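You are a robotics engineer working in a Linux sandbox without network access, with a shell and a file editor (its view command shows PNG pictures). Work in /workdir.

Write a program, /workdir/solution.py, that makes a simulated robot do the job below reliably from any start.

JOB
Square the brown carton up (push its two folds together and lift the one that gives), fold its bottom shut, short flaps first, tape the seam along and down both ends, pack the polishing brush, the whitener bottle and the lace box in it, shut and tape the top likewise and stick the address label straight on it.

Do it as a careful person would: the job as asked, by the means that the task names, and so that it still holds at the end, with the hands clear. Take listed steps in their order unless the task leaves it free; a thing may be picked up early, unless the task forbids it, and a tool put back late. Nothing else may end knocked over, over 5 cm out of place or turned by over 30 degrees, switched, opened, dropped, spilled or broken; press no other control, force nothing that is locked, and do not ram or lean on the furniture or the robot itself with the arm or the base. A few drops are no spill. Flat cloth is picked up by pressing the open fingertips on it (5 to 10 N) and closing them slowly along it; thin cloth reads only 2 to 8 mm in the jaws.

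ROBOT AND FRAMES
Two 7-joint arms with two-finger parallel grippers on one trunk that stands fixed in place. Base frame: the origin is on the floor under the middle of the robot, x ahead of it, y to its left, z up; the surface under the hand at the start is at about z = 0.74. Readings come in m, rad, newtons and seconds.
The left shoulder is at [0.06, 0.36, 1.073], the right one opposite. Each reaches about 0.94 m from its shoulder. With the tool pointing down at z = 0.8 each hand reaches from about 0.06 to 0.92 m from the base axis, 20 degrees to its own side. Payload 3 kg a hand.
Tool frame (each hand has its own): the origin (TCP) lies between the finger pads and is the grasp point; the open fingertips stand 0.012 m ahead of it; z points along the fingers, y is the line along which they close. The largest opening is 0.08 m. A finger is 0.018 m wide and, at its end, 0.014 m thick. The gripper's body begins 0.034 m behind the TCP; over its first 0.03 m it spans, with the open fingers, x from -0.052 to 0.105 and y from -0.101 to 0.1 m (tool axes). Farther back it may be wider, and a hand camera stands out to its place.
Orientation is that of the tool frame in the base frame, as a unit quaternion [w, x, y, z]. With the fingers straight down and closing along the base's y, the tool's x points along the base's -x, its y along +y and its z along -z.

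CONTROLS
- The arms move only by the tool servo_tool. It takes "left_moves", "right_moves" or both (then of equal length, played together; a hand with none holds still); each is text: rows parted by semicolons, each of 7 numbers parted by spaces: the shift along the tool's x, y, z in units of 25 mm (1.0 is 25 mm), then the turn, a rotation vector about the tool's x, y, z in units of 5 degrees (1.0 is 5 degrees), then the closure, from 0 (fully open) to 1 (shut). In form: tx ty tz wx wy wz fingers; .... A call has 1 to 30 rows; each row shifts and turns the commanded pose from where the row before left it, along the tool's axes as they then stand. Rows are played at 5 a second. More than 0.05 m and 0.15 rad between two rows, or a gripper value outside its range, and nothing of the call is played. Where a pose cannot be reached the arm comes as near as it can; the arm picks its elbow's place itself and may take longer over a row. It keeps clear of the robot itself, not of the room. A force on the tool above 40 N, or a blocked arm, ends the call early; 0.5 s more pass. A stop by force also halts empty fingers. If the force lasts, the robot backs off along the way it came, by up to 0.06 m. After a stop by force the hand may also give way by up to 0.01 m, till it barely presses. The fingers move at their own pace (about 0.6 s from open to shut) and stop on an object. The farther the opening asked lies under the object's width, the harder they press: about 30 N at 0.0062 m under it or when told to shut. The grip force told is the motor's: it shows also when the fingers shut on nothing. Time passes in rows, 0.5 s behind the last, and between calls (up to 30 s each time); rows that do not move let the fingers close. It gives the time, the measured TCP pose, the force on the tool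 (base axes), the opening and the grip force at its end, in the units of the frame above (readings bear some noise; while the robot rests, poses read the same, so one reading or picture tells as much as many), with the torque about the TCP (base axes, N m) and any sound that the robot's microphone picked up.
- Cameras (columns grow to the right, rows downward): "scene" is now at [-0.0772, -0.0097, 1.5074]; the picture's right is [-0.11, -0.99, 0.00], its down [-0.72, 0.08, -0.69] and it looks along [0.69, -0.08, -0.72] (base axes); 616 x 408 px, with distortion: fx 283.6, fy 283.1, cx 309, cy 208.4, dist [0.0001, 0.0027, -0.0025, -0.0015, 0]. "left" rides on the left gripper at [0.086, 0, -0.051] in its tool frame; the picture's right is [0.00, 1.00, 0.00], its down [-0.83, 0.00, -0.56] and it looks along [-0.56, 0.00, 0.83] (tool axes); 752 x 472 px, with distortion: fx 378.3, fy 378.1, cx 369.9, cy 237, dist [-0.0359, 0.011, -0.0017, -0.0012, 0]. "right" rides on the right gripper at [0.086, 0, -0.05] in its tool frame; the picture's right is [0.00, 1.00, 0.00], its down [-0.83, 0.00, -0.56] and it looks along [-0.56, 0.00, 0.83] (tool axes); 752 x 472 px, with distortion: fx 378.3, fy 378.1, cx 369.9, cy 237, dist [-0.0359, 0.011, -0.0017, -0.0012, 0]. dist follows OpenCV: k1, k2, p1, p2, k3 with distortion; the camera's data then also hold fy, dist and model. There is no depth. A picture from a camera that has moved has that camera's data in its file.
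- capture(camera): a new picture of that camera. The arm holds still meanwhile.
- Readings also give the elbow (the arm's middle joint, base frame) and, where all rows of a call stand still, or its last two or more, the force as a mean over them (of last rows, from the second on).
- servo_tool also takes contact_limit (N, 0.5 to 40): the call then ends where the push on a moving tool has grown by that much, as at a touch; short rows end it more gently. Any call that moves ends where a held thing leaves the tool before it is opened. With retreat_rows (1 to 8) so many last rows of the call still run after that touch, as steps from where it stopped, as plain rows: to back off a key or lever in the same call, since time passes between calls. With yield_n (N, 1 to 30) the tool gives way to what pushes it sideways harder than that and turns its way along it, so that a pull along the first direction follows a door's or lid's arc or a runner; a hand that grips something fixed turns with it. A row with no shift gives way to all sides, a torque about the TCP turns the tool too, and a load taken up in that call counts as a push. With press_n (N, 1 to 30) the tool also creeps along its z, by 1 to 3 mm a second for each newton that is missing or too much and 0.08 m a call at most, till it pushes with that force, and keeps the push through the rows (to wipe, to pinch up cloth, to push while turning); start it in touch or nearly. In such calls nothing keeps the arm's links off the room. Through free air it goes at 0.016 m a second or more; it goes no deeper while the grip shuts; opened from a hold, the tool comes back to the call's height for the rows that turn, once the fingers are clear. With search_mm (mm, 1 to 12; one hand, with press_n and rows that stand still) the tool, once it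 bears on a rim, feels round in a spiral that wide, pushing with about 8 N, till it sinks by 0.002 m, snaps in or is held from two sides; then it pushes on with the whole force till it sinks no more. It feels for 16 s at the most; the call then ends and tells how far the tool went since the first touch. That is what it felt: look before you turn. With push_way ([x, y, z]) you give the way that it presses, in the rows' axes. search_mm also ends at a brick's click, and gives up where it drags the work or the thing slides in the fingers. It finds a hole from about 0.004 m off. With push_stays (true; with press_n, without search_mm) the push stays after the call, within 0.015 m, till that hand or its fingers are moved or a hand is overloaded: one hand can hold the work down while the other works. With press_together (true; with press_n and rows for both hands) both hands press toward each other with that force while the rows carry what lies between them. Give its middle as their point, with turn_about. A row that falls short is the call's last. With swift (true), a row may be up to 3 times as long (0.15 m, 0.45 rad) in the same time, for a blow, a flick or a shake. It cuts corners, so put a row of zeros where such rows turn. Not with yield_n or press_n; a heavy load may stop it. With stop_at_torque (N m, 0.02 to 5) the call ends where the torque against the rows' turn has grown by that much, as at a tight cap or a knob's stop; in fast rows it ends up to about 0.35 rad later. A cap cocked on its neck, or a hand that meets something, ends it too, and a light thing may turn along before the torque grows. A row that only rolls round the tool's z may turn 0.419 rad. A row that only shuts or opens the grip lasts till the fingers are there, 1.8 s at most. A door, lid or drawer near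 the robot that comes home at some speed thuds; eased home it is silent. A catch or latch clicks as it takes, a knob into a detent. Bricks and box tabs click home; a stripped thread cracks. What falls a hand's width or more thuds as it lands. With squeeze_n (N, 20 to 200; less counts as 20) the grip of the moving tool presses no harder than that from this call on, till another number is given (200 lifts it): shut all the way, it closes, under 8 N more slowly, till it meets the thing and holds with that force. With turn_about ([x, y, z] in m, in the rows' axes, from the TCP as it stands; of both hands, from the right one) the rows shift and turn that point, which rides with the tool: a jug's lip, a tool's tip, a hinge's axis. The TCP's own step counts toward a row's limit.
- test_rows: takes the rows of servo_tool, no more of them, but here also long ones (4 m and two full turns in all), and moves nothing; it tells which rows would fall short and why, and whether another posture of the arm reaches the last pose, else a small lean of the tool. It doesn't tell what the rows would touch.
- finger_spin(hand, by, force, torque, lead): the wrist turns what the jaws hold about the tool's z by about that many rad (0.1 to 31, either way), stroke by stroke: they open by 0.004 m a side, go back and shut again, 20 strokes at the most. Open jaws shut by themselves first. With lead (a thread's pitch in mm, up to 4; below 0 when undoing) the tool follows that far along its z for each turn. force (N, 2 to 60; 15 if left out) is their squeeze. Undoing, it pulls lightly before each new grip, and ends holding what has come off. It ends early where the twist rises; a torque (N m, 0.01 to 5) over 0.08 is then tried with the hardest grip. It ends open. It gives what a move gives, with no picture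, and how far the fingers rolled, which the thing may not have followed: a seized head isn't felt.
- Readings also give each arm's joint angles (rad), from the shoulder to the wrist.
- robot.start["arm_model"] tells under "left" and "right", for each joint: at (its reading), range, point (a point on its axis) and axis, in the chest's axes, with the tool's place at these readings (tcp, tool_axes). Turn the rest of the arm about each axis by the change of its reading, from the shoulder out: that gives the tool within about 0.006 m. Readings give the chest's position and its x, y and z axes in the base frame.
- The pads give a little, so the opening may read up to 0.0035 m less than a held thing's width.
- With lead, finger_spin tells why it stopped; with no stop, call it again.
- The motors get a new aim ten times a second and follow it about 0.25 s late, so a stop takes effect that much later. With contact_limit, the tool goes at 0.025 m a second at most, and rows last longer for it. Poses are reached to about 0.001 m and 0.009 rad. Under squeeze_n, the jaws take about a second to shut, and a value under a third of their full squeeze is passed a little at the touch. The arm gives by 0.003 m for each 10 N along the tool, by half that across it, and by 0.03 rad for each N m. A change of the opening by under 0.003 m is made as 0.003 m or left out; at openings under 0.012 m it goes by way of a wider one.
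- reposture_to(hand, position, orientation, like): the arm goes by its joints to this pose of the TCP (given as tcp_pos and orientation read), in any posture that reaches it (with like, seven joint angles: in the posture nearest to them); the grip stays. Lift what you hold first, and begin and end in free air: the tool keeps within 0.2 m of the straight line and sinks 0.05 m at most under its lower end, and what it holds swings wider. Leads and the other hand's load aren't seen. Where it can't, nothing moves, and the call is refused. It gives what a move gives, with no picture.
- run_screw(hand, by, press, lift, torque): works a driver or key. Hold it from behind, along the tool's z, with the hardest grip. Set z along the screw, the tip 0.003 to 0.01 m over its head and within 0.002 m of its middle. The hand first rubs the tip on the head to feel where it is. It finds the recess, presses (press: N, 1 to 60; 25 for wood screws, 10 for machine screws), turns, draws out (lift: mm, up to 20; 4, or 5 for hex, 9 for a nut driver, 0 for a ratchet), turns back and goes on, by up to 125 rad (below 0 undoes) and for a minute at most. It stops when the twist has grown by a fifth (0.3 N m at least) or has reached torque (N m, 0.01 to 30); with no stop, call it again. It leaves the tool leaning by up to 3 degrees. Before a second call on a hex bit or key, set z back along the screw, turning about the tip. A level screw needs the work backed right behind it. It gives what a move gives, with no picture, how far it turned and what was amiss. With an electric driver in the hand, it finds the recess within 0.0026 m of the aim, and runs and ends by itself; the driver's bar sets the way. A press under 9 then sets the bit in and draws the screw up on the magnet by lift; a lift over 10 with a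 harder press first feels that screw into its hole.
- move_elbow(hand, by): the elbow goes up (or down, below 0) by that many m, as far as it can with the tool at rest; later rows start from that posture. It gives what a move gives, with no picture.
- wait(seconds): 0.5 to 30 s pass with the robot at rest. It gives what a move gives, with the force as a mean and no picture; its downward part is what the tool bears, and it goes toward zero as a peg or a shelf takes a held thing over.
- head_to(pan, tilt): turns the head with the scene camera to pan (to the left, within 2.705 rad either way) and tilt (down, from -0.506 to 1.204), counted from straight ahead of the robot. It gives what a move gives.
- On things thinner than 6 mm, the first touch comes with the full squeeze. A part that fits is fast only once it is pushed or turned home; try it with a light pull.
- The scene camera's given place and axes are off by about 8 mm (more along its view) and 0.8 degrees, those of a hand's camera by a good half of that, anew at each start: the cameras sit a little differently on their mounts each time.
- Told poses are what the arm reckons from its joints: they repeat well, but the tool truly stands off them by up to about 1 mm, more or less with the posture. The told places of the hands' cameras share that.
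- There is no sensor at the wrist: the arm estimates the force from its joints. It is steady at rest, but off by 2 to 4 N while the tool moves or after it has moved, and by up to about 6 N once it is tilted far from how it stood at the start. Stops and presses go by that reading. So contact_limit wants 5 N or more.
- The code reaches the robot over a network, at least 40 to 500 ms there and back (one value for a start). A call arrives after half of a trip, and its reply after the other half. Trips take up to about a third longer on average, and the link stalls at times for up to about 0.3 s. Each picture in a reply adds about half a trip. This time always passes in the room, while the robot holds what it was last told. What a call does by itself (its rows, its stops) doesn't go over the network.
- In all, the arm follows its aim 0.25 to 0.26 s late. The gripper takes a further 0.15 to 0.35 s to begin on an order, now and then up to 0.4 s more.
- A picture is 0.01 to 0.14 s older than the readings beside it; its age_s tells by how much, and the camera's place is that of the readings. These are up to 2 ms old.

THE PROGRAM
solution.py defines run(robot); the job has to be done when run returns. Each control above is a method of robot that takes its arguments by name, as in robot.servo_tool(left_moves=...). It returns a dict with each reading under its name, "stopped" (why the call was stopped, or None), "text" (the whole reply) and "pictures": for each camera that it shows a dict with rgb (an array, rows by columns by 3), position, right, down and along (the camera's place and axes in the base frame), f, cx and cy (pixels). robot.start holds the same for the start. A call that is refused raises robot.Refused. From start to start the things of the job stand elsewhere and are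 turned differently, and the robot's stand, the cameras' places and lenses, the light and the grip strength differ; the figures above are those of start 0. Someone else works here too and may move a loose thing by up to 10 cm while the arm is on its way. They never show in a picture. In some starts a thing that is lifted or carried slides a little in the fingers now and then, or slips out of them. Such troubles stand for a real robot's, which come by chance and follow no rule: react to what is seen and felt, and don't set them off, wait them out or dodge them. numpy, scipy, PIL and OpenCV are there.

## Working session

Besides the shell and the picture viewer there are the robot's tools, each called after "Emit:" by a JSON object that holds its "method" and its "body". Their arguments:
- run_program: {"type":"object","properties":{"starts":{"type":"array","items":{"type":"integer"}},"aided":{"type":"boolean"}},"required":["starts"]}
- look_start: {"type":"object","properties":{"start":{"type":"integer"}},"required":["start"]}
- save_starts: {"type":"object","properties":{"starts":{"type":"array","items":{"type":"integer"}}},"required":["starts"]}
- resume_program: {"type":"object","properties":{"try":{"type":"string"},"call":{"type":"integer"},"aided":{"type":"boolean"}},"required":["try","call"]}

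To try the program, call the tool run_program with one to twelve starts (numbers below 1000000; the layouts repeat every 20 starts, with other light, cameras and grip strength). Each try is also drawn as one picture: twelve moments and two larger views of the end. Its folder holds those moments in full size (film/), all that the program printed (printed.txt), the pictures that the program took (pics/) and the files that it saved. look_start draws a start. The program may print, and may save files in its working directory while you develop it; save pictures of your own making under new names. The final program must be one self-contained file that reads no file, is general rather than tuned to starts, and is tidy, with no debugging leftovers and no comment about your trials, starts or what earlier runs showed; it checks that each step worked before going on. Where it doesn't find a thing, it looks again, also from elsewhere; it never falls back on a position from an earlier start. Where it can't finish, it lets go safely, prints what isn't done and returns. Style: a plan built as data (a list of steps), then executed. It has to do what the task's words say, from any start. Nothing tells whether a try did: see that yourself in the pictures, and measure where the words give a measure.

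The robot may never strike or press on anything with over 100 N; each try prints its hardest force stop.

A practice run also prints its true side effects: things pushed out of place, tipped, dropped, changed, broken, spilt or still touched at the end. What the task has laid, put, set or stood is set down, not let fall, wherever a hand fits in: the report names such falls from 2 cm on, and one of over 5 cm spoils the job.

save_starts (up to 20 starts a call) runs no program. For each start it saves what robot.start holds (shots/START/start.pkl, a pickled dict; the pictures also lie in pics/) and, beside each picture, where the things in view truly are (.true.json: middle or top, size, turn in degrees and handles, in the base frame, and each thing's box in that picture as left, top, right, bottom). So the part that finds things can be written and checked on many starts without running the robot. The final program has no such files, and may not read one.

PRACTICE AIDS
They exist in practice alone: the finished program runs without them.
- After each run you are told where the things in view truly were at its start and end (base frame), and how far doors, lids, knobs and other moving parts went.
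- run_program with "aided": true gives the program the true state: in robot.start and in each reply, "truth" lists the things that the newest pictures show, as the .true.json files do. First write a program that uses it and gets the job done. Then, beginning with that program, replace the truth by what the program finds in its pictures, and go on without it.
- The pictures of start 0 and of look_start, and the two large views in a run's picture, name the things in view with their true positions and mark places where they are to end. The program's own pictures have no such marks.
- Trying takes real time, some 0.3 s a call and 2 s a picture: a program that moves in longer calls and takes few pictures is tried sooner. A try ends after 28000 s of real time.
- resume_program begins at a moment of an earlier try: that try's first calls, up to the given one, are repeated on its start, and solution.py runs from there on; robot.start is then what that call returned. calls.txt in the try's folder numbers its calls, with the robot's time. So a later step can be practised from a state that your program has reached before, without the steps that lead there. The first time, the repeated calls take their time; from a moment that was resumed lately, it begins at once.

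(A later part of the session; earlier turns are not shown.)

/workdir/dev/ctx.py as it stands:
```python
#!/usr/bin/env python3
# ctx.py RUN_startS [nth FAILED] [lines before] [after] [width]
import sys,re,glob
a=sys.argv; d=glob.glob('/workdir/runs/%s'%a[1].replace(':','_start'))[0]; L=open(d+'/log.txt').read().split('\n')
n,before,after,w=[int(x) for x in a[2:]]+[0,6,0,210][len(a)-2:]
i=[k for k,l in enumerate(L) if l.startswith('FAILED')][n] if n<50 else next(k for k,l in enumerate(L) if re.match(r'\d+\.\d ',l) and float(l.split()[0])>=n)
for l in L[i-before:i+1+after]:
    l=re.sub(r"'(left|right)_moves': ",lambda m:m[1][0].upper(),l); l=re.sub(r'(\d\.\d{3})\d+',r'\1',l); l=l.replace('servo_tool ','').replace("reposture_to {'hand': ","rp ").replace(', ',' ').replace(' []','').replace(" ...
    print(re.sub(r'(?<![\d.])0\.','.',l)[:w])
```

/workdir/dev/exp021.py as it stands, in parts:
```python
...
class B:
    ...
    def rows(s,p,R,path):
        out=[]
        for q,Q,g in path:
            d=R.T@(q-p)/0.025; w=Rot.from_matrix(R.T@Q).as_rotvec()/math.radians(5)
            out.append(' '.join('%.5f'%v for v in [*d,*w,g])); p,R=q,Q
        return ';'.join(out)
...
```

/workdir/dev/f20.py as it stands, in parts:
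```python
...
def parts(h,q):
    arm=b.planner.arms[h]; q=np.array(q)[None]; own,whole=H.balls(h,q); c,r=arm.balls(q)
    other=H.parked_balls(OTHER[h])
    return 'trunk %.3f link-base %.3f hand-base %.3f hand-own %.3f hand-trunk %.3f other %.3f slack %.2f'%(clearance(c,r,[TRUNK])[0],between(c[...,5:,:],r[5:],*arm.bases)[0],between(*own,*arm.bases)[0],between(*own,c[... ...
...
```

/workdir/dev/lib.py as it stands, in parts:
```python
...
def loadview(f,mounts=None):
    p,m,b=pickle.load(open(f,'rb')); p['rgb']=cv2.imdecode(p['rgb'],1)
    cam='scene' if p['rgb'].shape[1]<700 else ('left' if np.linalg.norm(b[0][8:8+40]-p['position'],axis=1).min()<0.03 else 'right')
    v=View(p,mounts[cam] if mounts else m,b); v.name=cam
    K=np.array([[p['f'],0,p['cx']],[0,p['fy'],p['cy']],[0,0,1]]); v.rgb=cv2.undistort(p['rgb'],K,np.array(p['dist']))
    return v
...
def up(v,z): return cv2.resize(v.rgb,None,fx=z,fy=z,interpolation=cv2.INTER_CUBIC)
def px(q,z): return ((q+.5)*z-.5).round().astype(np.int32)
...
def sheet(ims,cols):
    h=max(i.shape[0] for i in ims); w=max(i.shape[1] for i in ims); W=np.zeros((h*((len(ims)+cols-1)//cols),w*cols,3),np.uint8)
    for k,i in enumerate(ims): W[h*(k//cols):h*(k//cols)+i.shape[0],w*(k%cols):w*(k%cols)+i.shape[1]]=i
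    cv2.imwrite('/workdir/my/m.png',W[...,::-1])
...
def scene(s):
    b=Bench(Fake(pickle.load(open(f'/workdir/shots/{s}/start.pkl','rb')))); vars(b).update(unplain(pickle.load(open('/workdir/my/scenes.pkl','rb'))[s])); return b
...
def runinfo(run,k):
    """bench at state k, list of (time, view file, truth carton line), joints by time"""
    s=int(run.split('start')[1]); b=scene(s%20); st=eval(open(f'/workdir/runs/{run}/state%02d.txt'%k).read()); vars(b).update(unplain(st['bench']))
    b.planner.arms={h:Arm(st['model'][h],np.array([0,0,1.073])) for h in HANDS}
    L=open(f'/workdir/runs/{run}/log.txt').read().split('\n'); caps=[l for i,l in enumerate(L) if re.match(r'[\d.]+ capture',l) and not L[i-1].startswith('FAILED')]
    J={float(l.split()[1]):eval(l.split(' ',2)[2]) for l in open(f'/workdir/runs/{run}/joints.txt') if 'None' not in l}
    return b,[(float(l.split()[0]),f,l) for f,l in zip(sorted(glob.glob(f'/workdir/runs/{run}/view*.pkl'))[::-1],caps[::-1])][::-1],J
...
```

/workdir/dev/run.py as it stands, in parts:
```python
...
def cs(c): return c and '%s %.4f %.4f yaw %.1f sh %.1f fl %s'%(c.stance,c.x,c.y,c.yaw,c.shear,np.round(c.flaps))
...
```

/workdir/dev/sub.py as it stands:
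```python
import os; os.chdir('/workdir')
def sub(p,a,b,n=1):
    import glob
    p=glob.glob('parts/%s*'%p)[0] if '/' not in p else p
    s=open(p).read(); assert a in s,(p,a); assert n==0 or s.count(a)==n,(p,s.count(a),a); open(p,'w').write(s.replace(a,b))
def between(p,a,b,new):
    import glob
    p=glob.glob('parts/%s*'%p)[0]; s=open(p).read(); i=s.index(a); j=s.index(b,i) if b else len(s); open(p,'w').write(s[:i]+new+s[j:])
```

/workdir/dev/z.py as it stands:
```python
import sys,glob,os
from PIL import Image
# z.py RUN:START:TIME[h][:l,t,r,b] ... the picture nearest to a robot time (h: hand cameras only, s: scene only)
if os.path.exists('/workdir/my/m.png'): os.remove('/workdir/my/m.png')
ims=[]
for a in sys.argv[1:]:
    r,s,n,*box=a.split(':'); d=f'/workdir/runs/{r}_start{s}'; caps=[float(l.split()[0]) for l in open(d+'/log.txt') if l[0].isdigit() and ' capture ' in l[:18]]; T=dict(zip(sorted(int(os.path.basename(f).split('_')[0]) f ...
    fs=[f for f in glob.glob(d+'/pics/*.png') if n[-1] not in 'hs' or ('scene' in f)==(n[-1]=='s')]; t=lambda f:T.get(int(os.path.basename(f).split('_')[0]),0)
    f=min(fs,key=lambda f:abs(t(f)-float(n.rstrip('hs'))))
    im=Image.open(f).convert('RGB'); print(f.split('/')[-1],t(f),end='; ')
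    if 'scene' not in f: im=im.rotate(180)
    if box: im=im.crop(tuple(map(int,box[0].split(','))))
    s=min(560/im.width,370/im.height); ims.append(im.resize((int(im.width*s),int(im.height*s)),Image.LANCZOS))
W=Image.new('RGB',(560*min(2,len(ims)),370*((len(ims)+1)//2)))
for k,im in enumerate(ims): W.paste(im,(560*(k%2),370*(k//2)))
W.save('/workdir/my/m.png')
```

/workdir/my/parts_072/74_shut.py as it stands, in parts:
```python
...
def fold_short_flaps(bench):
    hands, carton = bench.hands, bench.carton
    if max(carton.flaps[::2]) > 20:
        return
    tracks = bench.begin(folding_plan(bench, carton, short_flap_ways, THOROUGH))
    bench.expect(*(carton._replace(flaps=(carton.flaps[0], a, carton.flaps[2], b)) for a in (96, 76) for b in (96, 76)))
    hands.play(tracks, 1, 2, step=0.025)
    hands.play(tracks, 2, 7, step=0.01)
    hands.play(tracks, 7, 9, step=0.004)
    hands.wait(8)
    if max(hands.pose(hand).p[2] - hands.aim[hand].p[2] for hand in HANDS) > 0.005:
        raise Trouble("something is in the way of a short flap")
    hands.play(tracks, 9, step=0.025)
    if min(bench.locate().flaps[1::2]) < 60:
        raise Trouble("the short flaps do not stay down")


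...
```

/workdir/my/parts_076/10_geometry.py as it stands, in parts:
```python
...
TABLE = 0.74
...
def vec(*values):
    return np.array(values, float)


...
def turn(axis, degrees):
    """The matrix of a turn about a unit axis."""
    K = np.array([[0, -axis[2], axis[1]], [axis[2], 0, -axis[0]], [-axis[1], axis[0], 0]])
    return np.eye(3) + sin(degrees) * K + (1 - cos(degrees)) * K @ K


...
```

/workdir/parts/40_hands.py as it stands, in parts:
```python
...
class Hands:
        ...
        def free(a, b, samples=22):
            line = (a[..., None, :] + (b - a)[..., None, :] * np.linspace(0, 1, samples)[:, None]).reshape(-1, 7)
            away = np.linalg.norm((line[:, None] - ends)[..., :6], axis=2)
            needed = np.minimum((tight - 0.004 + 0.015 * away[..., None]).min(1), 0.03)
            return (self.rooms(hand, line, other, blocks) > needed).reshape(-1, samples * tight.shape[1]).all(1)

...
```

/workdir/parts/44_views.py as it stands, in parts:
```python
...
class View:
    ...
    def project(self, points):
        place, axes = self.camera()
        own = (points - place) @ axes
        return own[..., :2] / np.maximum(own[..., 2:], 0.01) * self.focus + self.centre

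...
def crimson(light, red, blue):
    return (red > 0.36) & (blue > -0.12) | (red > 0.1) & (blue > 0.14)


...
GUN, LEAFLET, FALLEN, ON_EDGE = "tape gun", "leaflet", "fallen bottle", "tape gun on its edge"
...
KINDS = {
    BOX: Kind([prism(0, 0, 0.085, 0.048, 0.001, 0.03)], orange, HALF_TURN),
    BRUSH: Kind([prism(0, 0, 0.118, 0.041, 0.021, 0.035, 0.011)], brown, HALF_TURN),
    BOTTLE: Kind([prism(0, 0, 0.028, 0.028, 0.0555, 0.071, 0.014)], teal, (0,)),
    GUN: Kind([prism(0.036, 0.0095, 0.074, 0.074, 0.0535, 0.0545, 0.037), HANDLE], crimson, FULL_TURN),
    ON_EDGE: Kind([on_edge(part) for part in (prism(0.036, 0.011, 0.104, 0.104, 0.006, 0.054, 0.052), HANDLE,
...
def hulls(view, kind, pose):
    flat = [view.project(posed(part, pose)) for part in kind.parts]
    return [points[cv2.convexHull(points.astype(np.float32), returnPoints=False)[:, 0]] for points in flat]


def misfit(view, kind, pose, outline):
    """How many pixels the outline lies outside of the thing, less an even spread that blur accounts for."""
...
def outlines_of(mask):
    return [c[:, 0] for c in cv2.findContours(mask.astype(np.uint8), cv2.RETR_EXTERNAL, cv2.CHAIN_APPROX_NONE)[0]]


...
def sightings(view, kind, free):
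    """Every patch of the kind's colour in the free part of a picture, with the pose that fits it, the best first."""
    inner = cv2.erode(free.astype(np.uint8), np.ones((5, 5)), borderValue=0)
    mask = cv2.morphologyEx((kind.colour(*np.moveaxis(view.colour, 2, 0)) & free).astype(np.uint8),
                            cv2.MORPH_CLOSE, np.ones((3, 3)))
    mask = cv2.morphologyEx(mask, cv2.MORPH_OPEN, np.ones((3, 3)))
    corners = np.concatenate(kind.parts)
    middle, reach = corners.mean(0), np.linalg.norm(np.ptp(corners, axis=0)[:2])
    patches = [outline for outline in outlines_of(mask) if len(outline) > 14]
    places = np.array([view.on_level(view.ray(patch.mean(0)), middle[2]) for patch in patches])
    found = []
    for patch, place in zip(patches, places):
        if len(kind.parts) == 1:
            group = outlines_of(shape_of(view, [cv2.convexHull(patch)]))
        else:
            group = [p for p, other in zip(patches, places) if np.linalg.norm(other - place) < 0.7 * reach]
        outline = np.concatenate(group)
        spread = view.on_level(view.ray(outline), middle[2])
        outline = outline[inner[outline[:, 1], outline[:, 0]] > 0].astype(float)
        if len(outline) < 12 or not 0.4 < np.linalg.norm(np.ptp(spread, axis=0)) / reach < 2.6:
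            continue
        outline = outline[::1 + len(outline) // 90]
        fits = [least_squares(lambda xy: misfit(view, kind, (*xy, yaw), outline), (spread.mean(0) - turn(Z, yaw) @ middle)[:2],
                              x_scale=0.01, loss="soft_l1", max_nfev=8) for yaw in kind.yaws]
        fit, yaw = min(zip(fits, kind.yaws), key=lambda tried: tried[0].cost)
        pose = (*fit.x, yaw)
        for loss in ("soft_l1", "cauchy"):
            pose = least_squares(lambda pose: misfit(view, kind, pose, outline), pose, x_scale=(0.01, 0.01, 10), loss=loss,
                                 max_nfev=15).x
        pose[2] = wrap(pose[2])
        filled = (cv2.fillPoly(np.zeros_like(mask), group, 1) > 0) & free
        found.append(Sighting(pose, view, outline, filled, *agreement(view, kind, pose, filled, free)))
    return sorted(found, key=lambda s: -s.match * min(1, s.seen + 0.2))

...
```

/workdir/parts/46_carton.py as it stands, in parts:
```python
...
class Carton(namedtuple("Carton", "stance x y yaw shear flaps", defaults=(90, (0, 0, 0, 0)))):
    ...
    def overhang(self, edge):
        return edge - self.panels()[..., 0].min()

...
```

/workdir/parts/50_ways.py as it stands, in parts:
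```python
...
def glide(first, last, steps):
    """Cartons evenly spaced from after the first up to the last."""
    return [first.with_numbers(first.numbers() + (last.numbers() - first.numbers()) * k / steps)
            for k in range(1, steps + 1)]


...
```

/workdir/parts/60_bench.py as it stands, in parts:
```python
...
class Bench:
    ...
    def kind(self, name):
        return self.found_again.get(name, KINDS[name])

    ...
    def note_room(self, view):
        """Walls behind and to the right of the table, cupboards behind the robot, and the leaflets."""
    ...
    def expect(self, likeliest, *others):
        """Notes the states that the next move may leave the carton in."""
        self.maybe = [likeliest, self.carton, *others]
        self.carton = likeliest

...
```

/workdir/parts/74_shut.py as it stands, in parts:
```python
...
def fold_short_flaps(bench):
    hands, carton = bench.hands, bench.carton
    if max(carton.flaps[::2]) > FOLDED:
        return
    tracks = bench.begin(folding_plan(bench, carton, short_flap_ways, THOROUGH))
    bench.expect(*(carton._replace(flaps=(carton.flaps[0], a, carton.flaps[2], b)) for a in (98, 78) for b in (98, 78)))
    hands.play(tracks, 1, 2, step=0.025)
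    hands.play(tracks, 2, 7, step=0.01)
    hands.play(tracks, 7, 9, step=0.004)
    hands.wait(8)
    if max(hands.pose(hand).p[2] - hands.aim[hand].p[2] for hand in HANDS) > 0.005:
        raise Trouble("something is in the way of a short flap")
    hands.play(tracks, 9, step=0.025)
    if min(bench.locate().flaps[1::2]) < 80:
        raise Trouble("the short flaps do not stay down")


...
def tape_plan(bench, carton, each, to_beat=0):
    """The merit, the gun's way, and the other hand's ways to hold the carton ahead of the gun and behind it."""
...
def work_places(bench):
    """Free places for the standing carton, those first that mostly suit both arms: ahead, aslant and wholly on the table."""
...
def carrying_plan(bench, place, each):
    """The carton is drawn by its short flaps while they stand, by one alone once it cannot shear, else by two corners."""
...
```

```bash
cd /workdir && cat > /tmp/t2.py <<'EOF'
exec(open('/workdir/dev/lib.py').read())
b=scene(9); b.things={}; b.carton=None
fs=sorted(glob.glob('/workdir/runs/089_start149/view*.pkl')); ims=[]
for f in (fs[1],fs[5],fs[12]):
    v=loadview(f); b.note_room(v); fr=b.free(v)
    m=crimson(*np.moveaxis(v.colour,2,0))&fr
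    ss=sightings(v,KINDS[GUN],fr); z=4; im=up(v,z)
    for o in outlines_of(cv2.resize(m.astype(np.uint8),None,fx=z,fy=z,interpolation=0)): cv2.polylines(im,[o],True,(0,255,0))
    for o in outlines_of(cv2.resize(fr.astype(np.uint8),None,fx=z,fy=z,interpolation=0)): cv2.polylines(im,[o],True,(0,0,255))
    for h in hulls(v,KINDS[GUN],ss[0].pose): cv2.polylines(im,[px(h,z)],True,(255,255,0))
    c=px(v.project(vec(0.42,-0.55,TABLE)),z); ims.append(im[c[1]-190:c[1]+190,c[0]-190:c[0]+190]); print(b.edge,[(s.match,s.pose) for s in ss])
sheet(ims,3)
EOF
python3 /tmp/t2.py 2>&1 | cut -c1-260
```

```text
0.22800000000000015 [(np.float64(0.3644578313253012), array([   0.367,   -0.627, -147.049])), (np.float64(0.3644578313253012), array([   0.367,   -0.627, -147.049]))]
0.23200000000000015 [(np.float64(0.9765193370165746), array([ 0.414, -0.537, -2.345])), (np.float64(0.9765193370165746), array([ 0.414, -0.537, -2.345]))]
0.22800000000000015 [(np.float64(0.6802507836990596), array([   0.336,   -0.571, -173.216])), (np.float64(0.6802507836990596), array([   0.336,   -0.571, -173.216]))]
```

View /workdir/my/m.png

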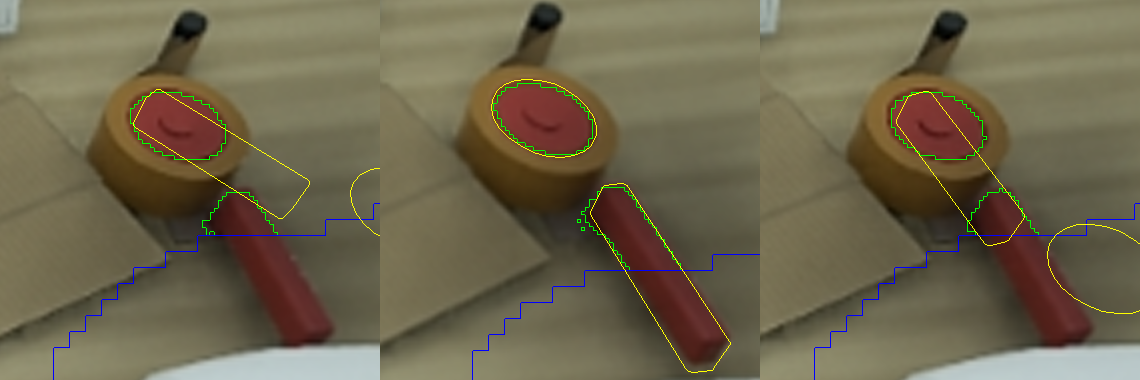

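```bash
cd /workdir && cat > /tmp/e4.py <<'EOF'
exec(open('/workdir/dev/sub.py').read())
sub('44', '''        fits = [least_squares(lambda xy: misfit(view, kind, (*xy, yaw), outline), (spread.mean(0) - turn(Z, yaw) @ middle)[:2],
                              x_scale=0.01, loss="soft_l1", max_nfev=8) for yaw in kind.yaws]
        fit, yaw = min(zip(fits, kind.yaws), key=lambda tried: tried[0].cost)
''', '''        fits = [(least_squares(lambda xy: misfit(view, kind, (*xy, yaw), outline), (spread.mean(0) - turn(Z, yaw) @ anchor)[:2],
                               x_scale=0.01, loss="soft_l1", max_nfev=8), yaw) for yaw in kind.yaws for anchor in anchors]
        fit, yaw = min(fits, key=lambda tried: tried[0].cost)
''')
sub('44', '''    patches = [outline for outline in outlines_of(mask) if len(outline) > 14]
''', '''    anchors = [middle, kind.parts[0].mean(0)][:len(kind.parts)]
    patches = [outline for outline in outlines_of(mask) if len(outline) > 14]
''')
EOF
python3 /tmp/e4.py; time python3 /tmp/t1.py 2>&1 | sed 's/np.float64//g' | grep scene | sed 's/.*gun/gun/' | tr '\n' ' '; python3 dev/ctx.py 089:139 8 14 1 230 | grep -v OTHER; python3 dev/z.py 089:139:2749s:230,80,470,240 089:139:2837s:230,80,470,240 089:139:2925s:230,80,470,240 089:139:2700s:230,80,470,240
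```

```text
gun +[(0.98)] gun +[(0.95)] gun +[(0.98)] gun +[(0.92)] gun +[(0.98)] gun +[(0.97)] gun +[(0.95)] 2716.7 test_rows {L11 R11} l pNone FNone g.0/0 r pNone FNone g.0/0  ['every row is in reach']
2719.4 {L3 R3} l p[.694 -.031 .975] F[-.8 1.3 1.6] g79.8/0 r p[.548 -.382 .975] F[-2.1 .3 -1.1] g80.0/0 T[-.04 -.37 -.28]
2719.4 capture 'scene'}  [.543 -.166 .792] 61.0/90 LW=88 FBF=90
2721.3 {L3 R3} l p[.693 -.032 .915] F[-1.4 -.3 .0] g79.8/0 r p[.548 -.382 .915] F[-.2 -.9 1.5] g80.0/0 T[.14 .0 -.3]
2724.8 {L14 R14} l p[.662 -.093 .852] F[-1.2 -2.3 5.7] g80.0/1 r p[.58 -.321 .853] F[1.8 2.2 7.4] g80.0/0 T[.23 -.01 -.18]
2728.2 {L14 R14} l p[.668 -.079 .811] F[-2.5 -5.0 -.7] g80.0/1 r p[.572 -.335 .812] F[2.1 5.0 1.2] g80.0/0 T[.07 -.02 -.36]
2736.8 wait {'seconds': 8} l p[.668 -.079 .811] F[-2.2 -4.4 -.7] g80.0/2 r p[.572 -.335 .812] F[1.8 4.5 1.3] g80.0/0 
2739.3 {L9 R9} l p[.668 -.079 .974] F[-2.1 .1 .2] g79.8/0 r p[.572 -.334 .974] F[1.2 -.6 -.6] g80.0/0 T[.19 .09 -.27]
2740.6 rp 'right'} l p[.668 -.08 .975] F[-3.4 -1.1 .5] g79.8/0 r p[.529 -.280 .971] F[.3 -.3 -1.6] g80.0/0 
2743.3 rp 'right'} l p[.668 -.079 .975] F[-1.1 -.5 .0] g79.8/0 r p[.400 -.519 1.219] F[-1.6 .5 -.3] g80.0/0 
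2746.4 rp 'left'} l p[.645 .284 1.166] F[-.6 -1.1 -.5] g79.8/0 r p[.401 -.519 1.22] F[-1.6 -.4 .2] g80.0/0 
2748.7 rp 'left'} l p[.400 .519 1.219] F[-.2 -.4 1.2] g79.8/0 r p[.401 -.519 1.220] F[-1.2 .0 .9] g80.0/0 
2748.7 capture 'scene'}  [.542 -.166 .792] 61.0/90 
FAILED 8 fold_short_flaps t=2749 Trouble('the short flaps do not stay down') ['fold_short_flaps:2175']
2748.7 capture 'scene'}  [.542 -.166 .792] 61.0/90 
970_scene.png 2748.7; 1012_scene.png 2837.2; 1054_scene.png 2926.0; 953_scene.png 2705.7; 
real	0m23.975s
user	0m22.891s
sys	0m0.447s
```

View /workdir/my/m.png

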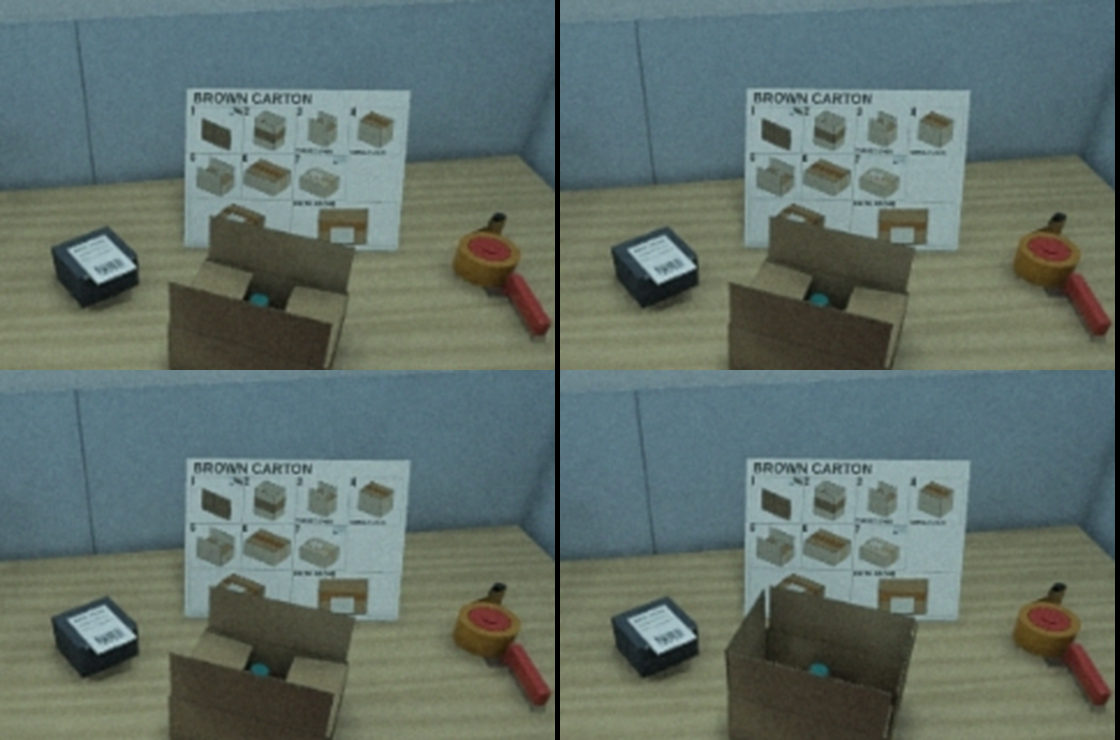

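```bash
cd /workdir && for d in runs/083_* runs/086_* runs/087_* runs/089_*; do grep -A2 -h "FAILED.*short flaps do not" $d/log.txt | grep "^#=" | sed "s|^|${d#runs/} |" | cut -c1-210; done; echo; grep -h "^#=.*fold_short" runs/087_*/log.txt runs/089_*/log.txt | sed 's/.*fl \[//; s/\].*\/90/ |/' | awk '{printf "%s %s; ", $2,$4}'; echo; grep -h "^#=" runs/089_start139/log.txt | sed -n 4,32p | cut -c1-150; cat parts/46_carton.py | sed -n '/^def edge_pieces/,$p'
```

```text
086_start99 #= 8 fold_short_flaps t=1921 real 33 cpu 1 upright 0.5966 -0.2609 yaw 64.6 sh 98.0 fl [-5. 79.  2. 79.] | [0.683, -0.291, 0.792] -111.0/90  
086_start99 #= 8 fold_short_flaps t=1969 real 37 cpu 1 upright 0.5964 -0.2609 yaw 64.8 sh 97.9 fl [-5. 81.  0. 79.] | [0.682, -0.29, 0.792] -110.0/90  
087_start132 #= 8 fold_short_flaps t=796 real 40 cpu 3 upright 0.3895 -0.2039 yaw -129.7 sh 90.3 fl [ 1. 79. -2. 94.] | [0.322, -0.147, 0.792] 49.0/90  
089_start139 #= 8 fold_short_flaps t=2749 real 42 cpu 2 upright 0.6207 -0.2068 yaw -118.2 sh 90.0 fl [ 3. 78. -1. 96.] | [0.542, -0.166, 0.792] 61.0/90  
089_start139 #= 8 fold_short_flaps t=2793 real 38 cpu 2 upright 0.6217 -0.2066 yaw -118.1 sh 90.0 fl [ 3. 77. -1. 97.] | [0.542, -0.166, 0.792] 61.0/90  
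089_start139 #= 8 fold_short_flaps t=2837 real 37 cpu 1 upright 0.6214 -0.2067 yaw -118.0 sh 90.0 fl [ 3. 74. -1. 97.] | [0.542, -0.167, 0.792] 61.0/90  
089_start139 #= 8 fold_short_flaps t=2881 real 36 cpu 2 upright 0.6211 -0.2072 yaw -117.5 sh 90.0 fl [ 3. 72. -1. 97.] | [0.542, -0.168, 0.792] 61.0/90  

89. 96.; 95. 95.; 95. 96.; 88. 96.; 95. 96.; 97. 95.; 96. 96.; 95. 97.; 97. 95.; 89. 89.; 97. 90.; 79. 94.; 100. 96.; 94. 98.; 95. 90.; 96. 95.; 90. 87.; 85. 96.; 95. 96.; 97. 86.; 96. 90.; 97. 95.; 96. 97.; 78. 96.; 77. 97.; 74. 97.; 72. 97.; 98. 98.; 94. 96.; 96. 94.; 95. 97.; 95. 96.; 89. 96.; 97. 92.; 104. 102.; 95. 89.; 96. 94.; 96. 95.; 84. 87.; 96. 85.; 96. 99.; 100. 92.; 95. 96.; 95. 96.; 96. 98.; 96. 90.; 95. 97.; 95. 94.; 84. 99.; 97. 99.; 
#= 1 stand_up t=197 real 31 cpu 4 bottom up 0.5423 -0.2830 yaw -101.6 sh 44.5 fl [ 2.  1. -5.  1.] | [0.491, -0.213, 0.876] -101.0/90  
#= 1 true_up t=234 real 44 cpu 3 bottom up 0.5960 -0.2822 yaw -86.0 sh 89.0 fl [ 3. -0. -3.  3.] | [0.505, -0.289, 0.876] -86.0/90  
#= 2 need t=234 real 0 cpu 0 bottom up 0.5960 -0.2822 yaw -86.0 sh 89.0 fl [ 3. -0. -3.  3.] | [0.505, -0.289, 0.876] -86.0/90  
#= 2 make_room t=234 real 126 cpu 33 bottom up 0.5960 -0.2822 yaw -86.0 sh 89.0 fl [ 3. -0. -3.  3.] | [0.505, -0.289, 0.876] -86.0/90  
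#= 2 fold_short_flaps t=302 real 49 cpu 2 bottom up 0.5960 -0.2816 yaw -85.6 sh 89.1 fl [ 5. 96. -2. 97.] | [0.505, -0.288, 0.876] -85.0/90 RBF=94 
#= 2 fold_long_flaps t=346 real 36 cpu 3 bottom up 0.5953 -0.2842 yaw -84.8 sh 88.0 fl [46. 89. 52. 89.] | [0.504, -0.291, 0.876] -85.0/90 FBF=47 RBF=
#= 3 need t=346 real 0 cpu 0 bottom up 0.5953 -0.2842 yaw -84.8 sh 88.0 fl [46. 89. 52. 89.] | [0.504, -0.291, 0.876] -85.0/90 FBF=47 RBF=93 BBF=51 
#= 3 make_room t=592 real 760 cpu 359 bottom up 0.5875 -0.3184 yaw -123.2 sh 89.3 fl [40. 84. 53. 85.] | [0.511, -0.267, 0.876] -124.0/90 RBF=93 FBF=4
#= 3 tape_seam t=592 real 2 cpu 0 bottom up 0.5875 -0.3184 yaw -123.2 sh 89.3 fl [40. 84. 53. 85.] | [0.511, -0.267, 0.876] -124.0/90 RBF=93 FBF=47 BB
#= 3 need t=597 real 0 cpu 0 bottom up 0.5876 -0.3178 yaw -123.7 sh 89.2 fl [40. 84. 53. 86.] | [0.511, -0.267, 0.876] -124.0/90 RBF=93 FBF=47 BBF=51 
#= 3 make_room t=782 real 674 cpu 469 bottom up 0.6398 -0.1996 yaw -103.4 sh 89.5 fl [40. 85. 53. 83.] | [0.55, -0.179, 0.876] -105.0/90 RBF=93 
#= 3 need t=816 real 0 cpu 0 bottom up 0.6394 -0.2011 yaw -103.5 sh 88.5 fl [40. 84. 53. 85.] | [0.55, -0.179, 0.876] -105.0/90 RBF=93 
#= 3 make_room t=1065 real 604 cpu 437 bottom up 0.5904 -0.2769 yaw -113.2 sh 91.0 fl [40. 83. 53. 84.] | [0.504, -0.244, 0.876] -114.0/90 RBF=93 FBF=
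#= 3 need t=1069 real 0 cpu 0 bottom up 0.5899 -0.2775 yaw -113.1 sh 90.8 fl [40. 84. 53. 84.] | [0.504, -0.244, 0.876] -114.0/90 RBF=93 FBF=47 BBF=51
#= 3 make_room t=1252 real 456 cpu 340 bottom up 0.5884 -0.3177 yaw -122.7 sh 88.4 fl [40. 82. 53. 85.] | [0.511, -0.267, 0.876] -124.0/90 RBF=93 FBF=
#= 3 tape_seam t=1354 real 200 cpu 35 bottom up 0.5884 -0.3177 yaw -122.7 sh 90.0 fl [90 90 90 90] | [0.517, -0.266, 0.876] -123.0/90 LBF=94 FBF=90 BB
#= 3 need t=1416 real 0 cpu 0 bottom up 0.5935 -0.3141 yaw -122.6 sh 90.0 fl [90. 90. 90. 90.] | [0.517, -0.266, 0.876] -123.0/90 RBF=93 FBF=90 BBF=90
#= 3 make_room t=1652 real 549 cpu 397 bottom up 0.5941 -0.3193 yaw -120.5 sh 90.0 fl [90. 90. 90. 90.] | [0.516, -0.274, 0.876] -120.0/90 RBF=93 FBF=
#= 3 need t=1657 real 0 cpu 0 bottom up 0.5939 -0.3199 yaw -120.3 sh 89.9 fl [90. 90. 90. 90.] | [0.516, -0.274, 0.876] -120.0/90 RBF=93 FBF=90 BBF=90
#= 3 make_room t=1718 real 269 cpu 210 bottom up 0.6421 -0.1969 yaw -100.0 sh 90.0 fl [90. 90. 90. 90.] | [0.554, -0.182, 0.876] -100.0/90 RBF=93 
#= 3 need t=1752 real 0 cpu 0 bottom up 0.6422 -0.1967 yaw -99.9 sh 90.0 fl [90. 90. 90. 90.] | [0.554, -0.182, 0.876] -100.0/90 RBF=93 
#= 3 make_room t=1932 real 438 cpu 309 bottom up 0.6428 -0.1969 yaw -100.0 sh 90.0 fl [90. 90. 90. 90.] | [0.555, -0.183, 0.876] -100.0/90 RBF=93 
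#= 3 need t=1967 real 0 cpu 0 bottom up 0.6431 -0.1967 yaw -99.9 sh 89.9 fl [90. 90. 90. 90.] | [0.555, -0.183, 0.876] -100.0/90 RBF=93 
#= 3 make_room t=2157 real 263 cpu 146 bottom up 0.6146 -0.3594 yaw -179.5 sh 90.0 fl [90. 90. 90. 90.] | [0.614, -0.274, 0.876] -179.0/90 RBF=93 BBF=
#= 3 tape_seam t=2336 real 204 cpu 8 bottom up 0.6161 -0.3581 yaw -178.8 sh 90.0 fl [90. 90. 90. 90.] | [0.615, -0.272, 0.876] -178.0/90 LBF=94 FBF=90
#= 4 make_room t=2336 real 1 cpu 1 bottom up 0.6161 -0.3581 yaw -178.8 sh 90.0 fl [90. 90. 90. 90.] | [0.615, -0.272, 0.876] -178.0/90 LBF=94 FBF=90 B
#= 4 turn_over t=2394 real 58 cpu 8 upright 0.6216 -0.3572 yaw -178.3 sh 90.0 fl [ 1.  1. -0. -1.] | [0.615, -0.271, 0.792] 1.0/90  
#= 5 need t=2394 real 0 cpu 0 upright 0.6216 -0.3572 yaw -178.3 sh 90.0 fl [ 1.  1. -0. -1.] | [0.615, -0.271, 0.792] 1.0/90  
#= 5 make_room t=2434 real 74 cpu 43 upright 0.6188 -0.2021 yaw -119.6 sh 90.0 fl [ 6. -1.  1. -1.] | [0.541, -0.158, 0.792] 59.0/90  
def edge_pieces(view, carton):
    """The visible pieces of the carton's edges, as a function that gives five points of each for any such carton."""
    panels = carton.panels()
    picks = []
    for p, flat in enumerate(view.project(panels)):
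        for k in range(4):
            hinge = k % 2 == 0 if p < 4 else k == 0
            bent = 4 <= p < 8 and carton.flaps[p - 4] > 40 or p < 4 and k == 0 and carton.stance == UPRIGHT
            if (k != 3 if p < 4 else p < 6) if carton.shut else bent or not hinge:
                count = round(np.linalg.norm(flat[k] - flat[(k + 1) % 4]) / 16)
                picks += [(p, k, (n + np.linspace(0.1, 0.9, 5)) / count) for n in range(count)]
    p, k, share = (np.array(column) for column in zip(*picks))

    def points(panels):
        return panels[p, k][:, None] + share[..., None] * (panels[p, (k + 1) % 4] - panels[p, k])[:, None]

    visible = in_sight(view, panels, points(panels)).sum(1) > 3
    p, k, share = p[visible], k[visible], share[visible]
    return (lambda other: points(other.panels())), p


def normals_of(pixels):
    run = pixels[..., -1, :] - pixels[..., 0, :]
    return run[..., ::-1] * (1, -1) / (np.linalg.norm(run, axis=-1, keepdims=True) + 1e-9)


def edge_strength(view, pixels, normals):
    """From 0 to 1, how much of an edge the picture shows along each piece."""
    step = view.sample(view.tone, pixels + normals[..., None, :]) - view.sample(view.tone, pixels - normals[..., None, :])
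    mean = np.linalg.norm(step.mean(-2), axis=-1)
    return mean / (mean + 0.08)


def carton_scores(view, carton, shifts):
    """How well the picture's edges and colours bear out the carton, for each of some shifts. A shut top may bear the label."""
    marks = edge_pieces(view, carton)[0](carton)[:, ::2]
    faces = face_shares((0.08, 0.29, 0.5, 0.71, 0.92), (0.2, 0.8)) @ carton.panels()
    panel, spot = np.nonzero(in_sight(view, carton.panels(), faces))
    if min(len(marks), len(spot)) < 8:
        return np.zeros(len(shifts))
    redness = view.sample(view.redness, view.project(faces[panel, spot] + shifts[:, None]))
    colour = np.where(carton.shut & (panel == 6), np.interp(redness, (0, TAPED), (-1, 1)),
                      np.interp(redness, (-0.08, 0, 0.035, 0.16, TAPED), (-1, 0, 1, 1, -1)))
    colour[(redness < -0.1) & (panel > 3) & carton.shut] = 0.5
    pixels = view.project(marks + shifts[:, None, None])
    return (np.minimum(edge_strength(view, pixels, normals_of(pixels)) / 0.62, 1).mean(1) + 0.6 * colour.mean(1)) / 1.6


def search_carton(view, guesses, reach):
    """The few best of the guesses, each shifted by up to a reach to where it fits the picture best."""
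    steps = np.arange(-reach, reach + 0.001, 0.005)
    shifts = np.array([(x, y, 0) for x in steps for y in steps])
    rated = []
    for guess in guesses:
        scores = carton_scores(view, guess, shifts)
        x, y, _ = shifts[scores.argmax()]
        rated.append((scores.max(), guess._replace(x=guess.x + x, y=guess.y + y)))
    return [guess for _, guess in sorted(rated, key=lambda pair: -pair[0])[:4]]


def refine_carton(view, carton):
    """Draws the carton's edges onto the picture's. Gives the carton and how well it then fits."""
    prior = carton.numbers()
    rigid = carton.shear < 4 or carton.taped
    spread = vec(0.02, 0.02, 5, 0.1 if rigid else 5, *[0.3 if carton.stance == LYING else 4] * 4)
    for reach in (4, 2.5, 2):
        points, _ = edge_pieces(view, carton)
        pixels = view.project(points(carton))
        normals = normals_of(pixels)
        offsets = np.arange(-reach, reach + 0.1, 0.25)
        profile = edge_strength(view, pixels + offsets[:, None, None, None] * normals[:, None], normals)
        best = (profile / (1 - profile) * np.exp(-0.5 * (offsets[:, None] / reach) ** 2)).argmax(0)
        weight = profile[best, np.arange(len(best))] * (best > 0) * (best < len(offsets) - 1)
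        found = (pixels[:, 2] * normals).sum(1) + offsets[best]

        def residuals(numbers):
            miss = (view.project(points(carton.with_numbers(numbers))[:, 2]) * normals).sum(1) - found
            return np.concatenate([2 * weight * np.sign(miss) * np.sqrt(np.log1p(miss ** 2)), (numbers - prior) / spread])

        carton = carton.with_numbers(least_squares(residuals, carton.numbers(), x_scale=spread, max_nfev=8).x)
    return carton, carton_scores(view, carton, np.zeros((1, 3)))[0]
```

```bash
cd /workdir && cat > /tmp/e5.py <<'EOF'
exec(open('/workdir/dev/sub.py').read())
sub('74', """    bench.expect(*(carton._replace(flaps=(carton.flaps[0], a, carton.flaps[2], b)) for a in (98, 78) for b in (98, 78)))
""", """    bench.expect(*(carton._replace(flaps=(carton.flaps[0], a, carton.flaps[2], b))
                   for a, b in itertools.product((96, 78, 0), repeat=2)))
""")
sub('74', "flaps[1::2]) < 80:", "flaps[1::2]) < 60:")
EOF
python3 /tmp/e5.py
cat > dev/f56.py <<'EOF'
exec(open('/workdir/dev/lib.py').read())
b,_,_=runinfo(sys.argv[1],int(sys.argv[2])); print(cs(b.carton),b.edge,{k:np.round(v,2) for k,v in b.things.items()})
t0=time.process_time(); rows=[]
P=list(work_places(b)); print(len(P),'places')
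for k,c in enumerate(P):
    m=tape_plan(b,c,24,0.15)[0]
    if m:
        mid=glide(b.carton,c,2)[0]
        rows.append((k,m,c.x,c.y,c.yaw,c.overhang(b.edge),carrying_plan(b,c,8)[0],carrying_plan(b,mid,8)[0]))
        print('%d m %.2f at %.3f %.2f %.0f oh %.3f carry %.2f mid %.2f'%rows[-1],flush=True)
print('cpu',time.process_time()-t0)
EOF
cat dev/bg.sh; (OMP_NUM_THREADS=1 OPENBLAS_NUM_THREADS=1 timeout 560 python3 dev/f56.py 089_start139 3 > /tmp/a.txt 2>&1 &  OMP_NUM_THREADS=1 OPENBLAS_NUM_THREADS=1 timeout 560 python3 dev/f56.py 089_start159 3 > /tmp/b.txt 2>&1; wait); head -50 /tmp/a.txt | cut -c1-250; wc -l /tmp/a.txt /tmp/b.txt; head -30 /tmp/b.txt | cut -c1-250
```

```text
#!/bin/bash
# bg.sh script args... : two at a time, output in my/bg.txt
export OMP_NUM_THREADS=1 OPENBLAS_NUM_THREADS=1; f=$1; shift; : > /workdir/my/bg.txt
printf '%s\n' ${@:-$(seq 0 19)} | xargs -P2 -I{} sh -c "timeout 1500 python3 $f {} >> /workdir/my/bg.txt 2>&1 || echo {} TIMEOUT/CRASH >> /workdir/my/bg.txt"; sort -s -n -k1,1 /workdir/my/bg.txt
bottom up 0.5953 -0.2842 yaw -84.8 sh 88.0 fl [46. 89. 52. 89.] 0.48400000000000026 {'lace box': array([  0.57,   0.18, -28.44]), 'polishing brush': array([  0.59,   0.  , -23.8 ]), 'whitener bottle': array([  0.69,   0.11, -10.67]), 'address label':
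628 places
4 m 0.17 at 0.614 -0.20 -170 oh 0.006 carry 0.00 mid 1.24
7 m 0.46 at 0.614 -0.24 -170 oh 0.006 carry 0.00 mid 1.21
23 m 0.40 at 0.614 -0.28 -170 oh 0.006 carry 0.00 mid 1.20
86 m 0.18 at 0.614 -0.32 0 oh -0.007 carry 0.00 mid 1.03
112 m 0.25 at 0.639 -0.32 0 oh -0.032 carry 0.00 mid 0.75
145 m 0.56 at 0.614 -0.36 0 oh -0.007 carry 0.00 mid 1.13
172 m 0.15 at 0.589 -0.24 -170 oh 0.031 carry 0.00 mid 1.15
207 m 0.19 at 0.614 -0.36 -120 oh 0.007 carry 1.23 mid 1.23
220 m 0.30 at 0.614 -0.40 0 oh -0.007 carry 0.00 mid 1.14
229 m 0.51 at 0.589 -0.28 -170 oh 0.031 carry 0.00 mid 1.25
304 m 0.24 at 0.589 -0.32 -170 oh 0.031 carry 0.00 mid 1.26
317 m 0.27 at 0.639 -0.40 -10 oh -0.019 carry 0.00 mid 1.11
362 m 0.19 at 0.714 -0.24 -30 oh -0.081 carry 0.00 mid 1.18
363 m 0.18 at 0.589 -0.28 -120 oh 0.032 carry 1.24 mid 1.23
451 m 0.29 at 0.589 -0.36 0 oh 0.018 carry 0.00 mid 1.01
523 m 0.36 at 0.589 -0.40 0 oh 0.018 carry 0.00 mid 1.16
609 m 0.37 at 0.589 -0.04 -50 oh 0.040 carry 0.00 mid 0.00
cpu 58.943989386
  20 /tmp/a.txt
  17 /tmp/b.txt
  37 total
bottom up 0.6125 -0.2933 yaw -97.5 sh 91.2 fl [51. 86. 54. 88.] 0.48400000000000026 {'lace box': array([  0.57,   0.18, -28.52]), 'polishing brush': array([  0.59,   0.  , -24.21]), 'whitener bottle': array([0.69, 0.11, 1.15]), 'address label': array
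639 places
4 m 0.17 at 0.614 -0.20 -170 oh 0.006 carry 0.00 mid 1.23
7 m 0.45 at 0.614 -0.24 -170 oh 0.006 carry 0.00 mid 1.20
23 m 0.37 at 0.614 -0.28 -170 oh 0.006 carry 0.00 mid 1.21
85 m 0.17 at 0.614 -0.32 -180 oh -0.007 carry 0.00 mid 1.25
111 m 0.20 at 0.639 -0.32 -180 oh -0.032 carry 0.00 mid 1.24
144 m 0.56 at 0.614 -0.36 -180 oh -0.007 carry 0.00 mid 1.23
172 m 0.15 at 0.589 -0.24 -170 oh 0.031 carry 0.00 mid 1.23
220 m 0.30 at 0.614 -0.40 -180 oh -0.007 carry 0.00 mid 1.19
229 m 0.47 at 0.589 -0.28 -170 oh 0.031 carry 0.00 mid 1.23
305 m 0.56 at 0.589 -0.32 -170 oh 0.031 carry 0.00 mid 1.23
320 m 0.27 at 0.639 -0.40 -10 oh -0.019 carry 0.00 mid 1.12
389 m 0.25 at 0.589 -0.36 -170 oh 0.031 carry 0.00 mid 1.23
459 m 0.30 at 0.589 -0.36 -180 oh 0.018 carry 0.00 mid 1.23
532 m 0.36 at 0.589 -0.40 -180 oh 0.018 carry 0.00 mid 1.21
cpu 58.068973325
```

```bash
cd /workdir && cat parts/30_planner.py
```

```text
# ---------------------------------------------------------------- choosing postures

Way = namedtuple("Way", "poses side cost note", defaults=(0, 0.0, None))
Choice = namedtuple("Choice", "way postures balls merit")
THOROUGH = 60


def merit(slack, room):
    """1 and more is comfortable, below 0 is impossible."""
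    slack, room = (slack - 0.04) / 0.2, room / 0.02
    return np.minimum(np.minimum(slack, room), 1) + 0.1 * np.clip(slack, 0, 3) + 0.05 * np.clip(room, 0, 3)


class Planner:
    """Picks, among several ways to do a step, the one that leaves the arms most room."""

    def __init__(self, start):
        chest = np.array(start["chest position"])
        self.arms = {h: Arm(start["arm_model"][h], chest) for h in HANDS}
        self.random = np.random.default_rng(0)
        self.shunned = {h: [] for h in HANDS}

    def seeds(self, hand, targets, each):
        arm = self.arms[hand]
        n = len(targets) * each
        q = self.random.uniform([0, -0.6, -1.5, 1.2, -2.2, 0.4, arm.low[6] + 0.5],
                                [0, 0.9, 1.5, 2.6, 2.2, 2.2, arm.high[6] - 0.5], (n, 7))
        offset = np.repeat(targets, each, 0) - arm.point[0]
        q[:, 0] = arm.axis[0, 2] * np.arctan2(offset[:, 1], offset[:, 0]) - 0.7 * q[:, 2]
        return np.clip(q, arm.low, arm.high)

    def rate(self, hand, ways, blocks, bulk=(), load=NO_LOAD, each=12, close=()):
        """Follows all ways from several postures, best first.

        Nothing may touch the blocks, only fingers and load the bulk, and only the hand what is close.
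        """
        arm = self.arms[hand]
        p = np.array([[pose.p for pose in way.poses] for way in ways])
        R = np.array([[pose.R for pose in way.poses] for way in ways])
        centres, radii = hand_balls(p, R, [[pose.gap for pose in way.poses] for way in ways], load)
        body = slice(FINGER_BALLS, len(HAND_RADII))
        hand_room = np.minimum(2 * clearance(centres, radii, [TRUNK, *blocks]),
                               3 * clearance(centres[..., body, :], radii[body], [FLOOR, *bulk]) + 0.012).min(1)
        index = np.flatnonzero(hand_room > 0)
        if not len(index):
            return []
        middle = p.shape[1] // 2
        q = self.seeds(hand, p[index, middle], each)
        index = np.repeat(index, each)
        q, miss = arm.solve(q, p[index, middle], R[index, middle], 14, ease=0.15)
        track = q[:, None]
        for k in (*range(middle - 1, -1, -1), *range(1, p.shape[1]), None):
            good = (miss < 0.003) & (arm.slack(q) > 0.04)
            index, track = index[good], track[good]
            if not len(index):
                return []
            if k is not None:
                q, miss = arm.solve(track[:, -1], p[index, k], R[index, k], 3)
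                miss += np.abs(q - track[:, -1]).max(1) > 1.0
                track = np.concatenate([track, q[:, None]], 1)
        track = track[:, middle:]
        room = arm.room(track, (centres[index], radii), [FLOOR, *blocks, *bulk, *close]).min(1)
        worth = merit(np.minimum(arm.slack(track), 4 * arm.agility(track)).min(1), np.minimum(room, hand_room[index]))
        worth -= np.array([way.cost for way in ways])[index] * (worth > 0) * np.minimum(worth, 1)
        worth *= 1 - 0.04 * np.abs(track[:, 0, :3]).sum(1)
        for posture in self.shunned[hand]:
            worth *= np.where(np.abs(track - posture).max(2).min(1) < 0.3, 0.4, 1)
        links, link_radii = arm.balls(track)
        return [Choice(ways[index[i]], track[i],
                       (np.concatenate([links[i], centres[index[i]]], 1), np.concatenate([link_radii, radii])),
                       worth[i]) for i in np.argsort(-worth) if worth[i] > 0]

    def connect(self, hand, begin, end, free):
        """A chain of postures from begin to end whose legs are free, from two trees that grow towards each other, or None."""
        trees = [[[begin]], [[end]]]
        for tried in range(50):
            own, other = trees[::1 - 2 * (tried % 2)]
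            tips, far_tips = (np.array([branch[-1] for branch in tree]) for tree in (own, other))
            aims = begin + (end - begin) * self.random.uniform(0, 1, (40, 1)) + self.random.normal(0, 0.3 + 0.02 * tried, (40, 7))
            roots = np.linalg.norm(aims[:, None] - tips, axis=2).argmin(1)
            steps = aims - tips[roots]
            new = tips[roots] + steps * self.random.uniform(0.2, 0.9, (40, 1)) / np.linalg.norm(steps, axis=1, keepdims=True)
            good = (self.arms[hand].slack(new) > 0.12) & free(tips[roots], new, 8)
            own += [own[root] + [q] for root, q in zip(roots[good], new[good])]
            facing = np.linalg.norm(new[good, None] - far_tips, axis=2).argmin(1)
            for k in np.flatnonzero(free(new[good], far_tips[facing])):
                chain = own[len(tips) + k] + other[facing[k]][::-1]
                return chain[::1 - 2 * (tried % 2)]
        return None

    @staticmethod
    def pair(lefts, rights):
        """The best two choices, one for each hand, that belong together and keep clear of each other."""
        best, best_merit = None, 0
        for keep, side in itertools.product((14, 70), {choice.way.side for choice in lefts}):
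            L, R = (varied([c for c in choices if c.way.side == side], keep) for choices in (lefts, rights))
            if not L or not R or keep > 14 and (best_merit > 0.5 or max(len(L), len(R)) <= 14):
                continue
            right_balls = np.array([c.balls[0] for c in R])
            for left in L:
                if left.merit <= best_merit:
                    break
                room = between(*left.balls, right_balls, R[0].balls[1]).min(1)
                own = np.array([c.merit for c in R])
                worth = np.minimum(np.minimum(own, left.merit), room / 0.02) + 0.01 * (own + left.merit) * (room > 0)
                if worth.max() > best_merit:
                    best, best_merit = {"left": left, "right": R[worth.argmax()]}, worth.max()
        return best_merit, best


def beside(choices, centres, radii):
    """The merit and the best of the choices, given another arm that may be at any of some places (n x m x 3)."""
    best = (0, None)
    for choice in choices:
        if choice.merit <= best[0]:
            break
        room = between(choice.balls[0][:, None], choice.balls[1], centres, radii).min()
        best = max(best, (min(choice.merit, room / 0.02), choice), key=lambda rated: rated[0])
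    return best


def varied(choices, keep):
    """The best few choices, leaving out those that repeat a way in nearly the same posture."""
    kept = []
    for choice in choices:
        if all(c.way is not choice.way or np.abs(c.postures[0] - choice.postures[0]).max() > 0.45 for c in kept):
            kept.append(choice)
            if len(kept) == keep:
                break
    return kept
```

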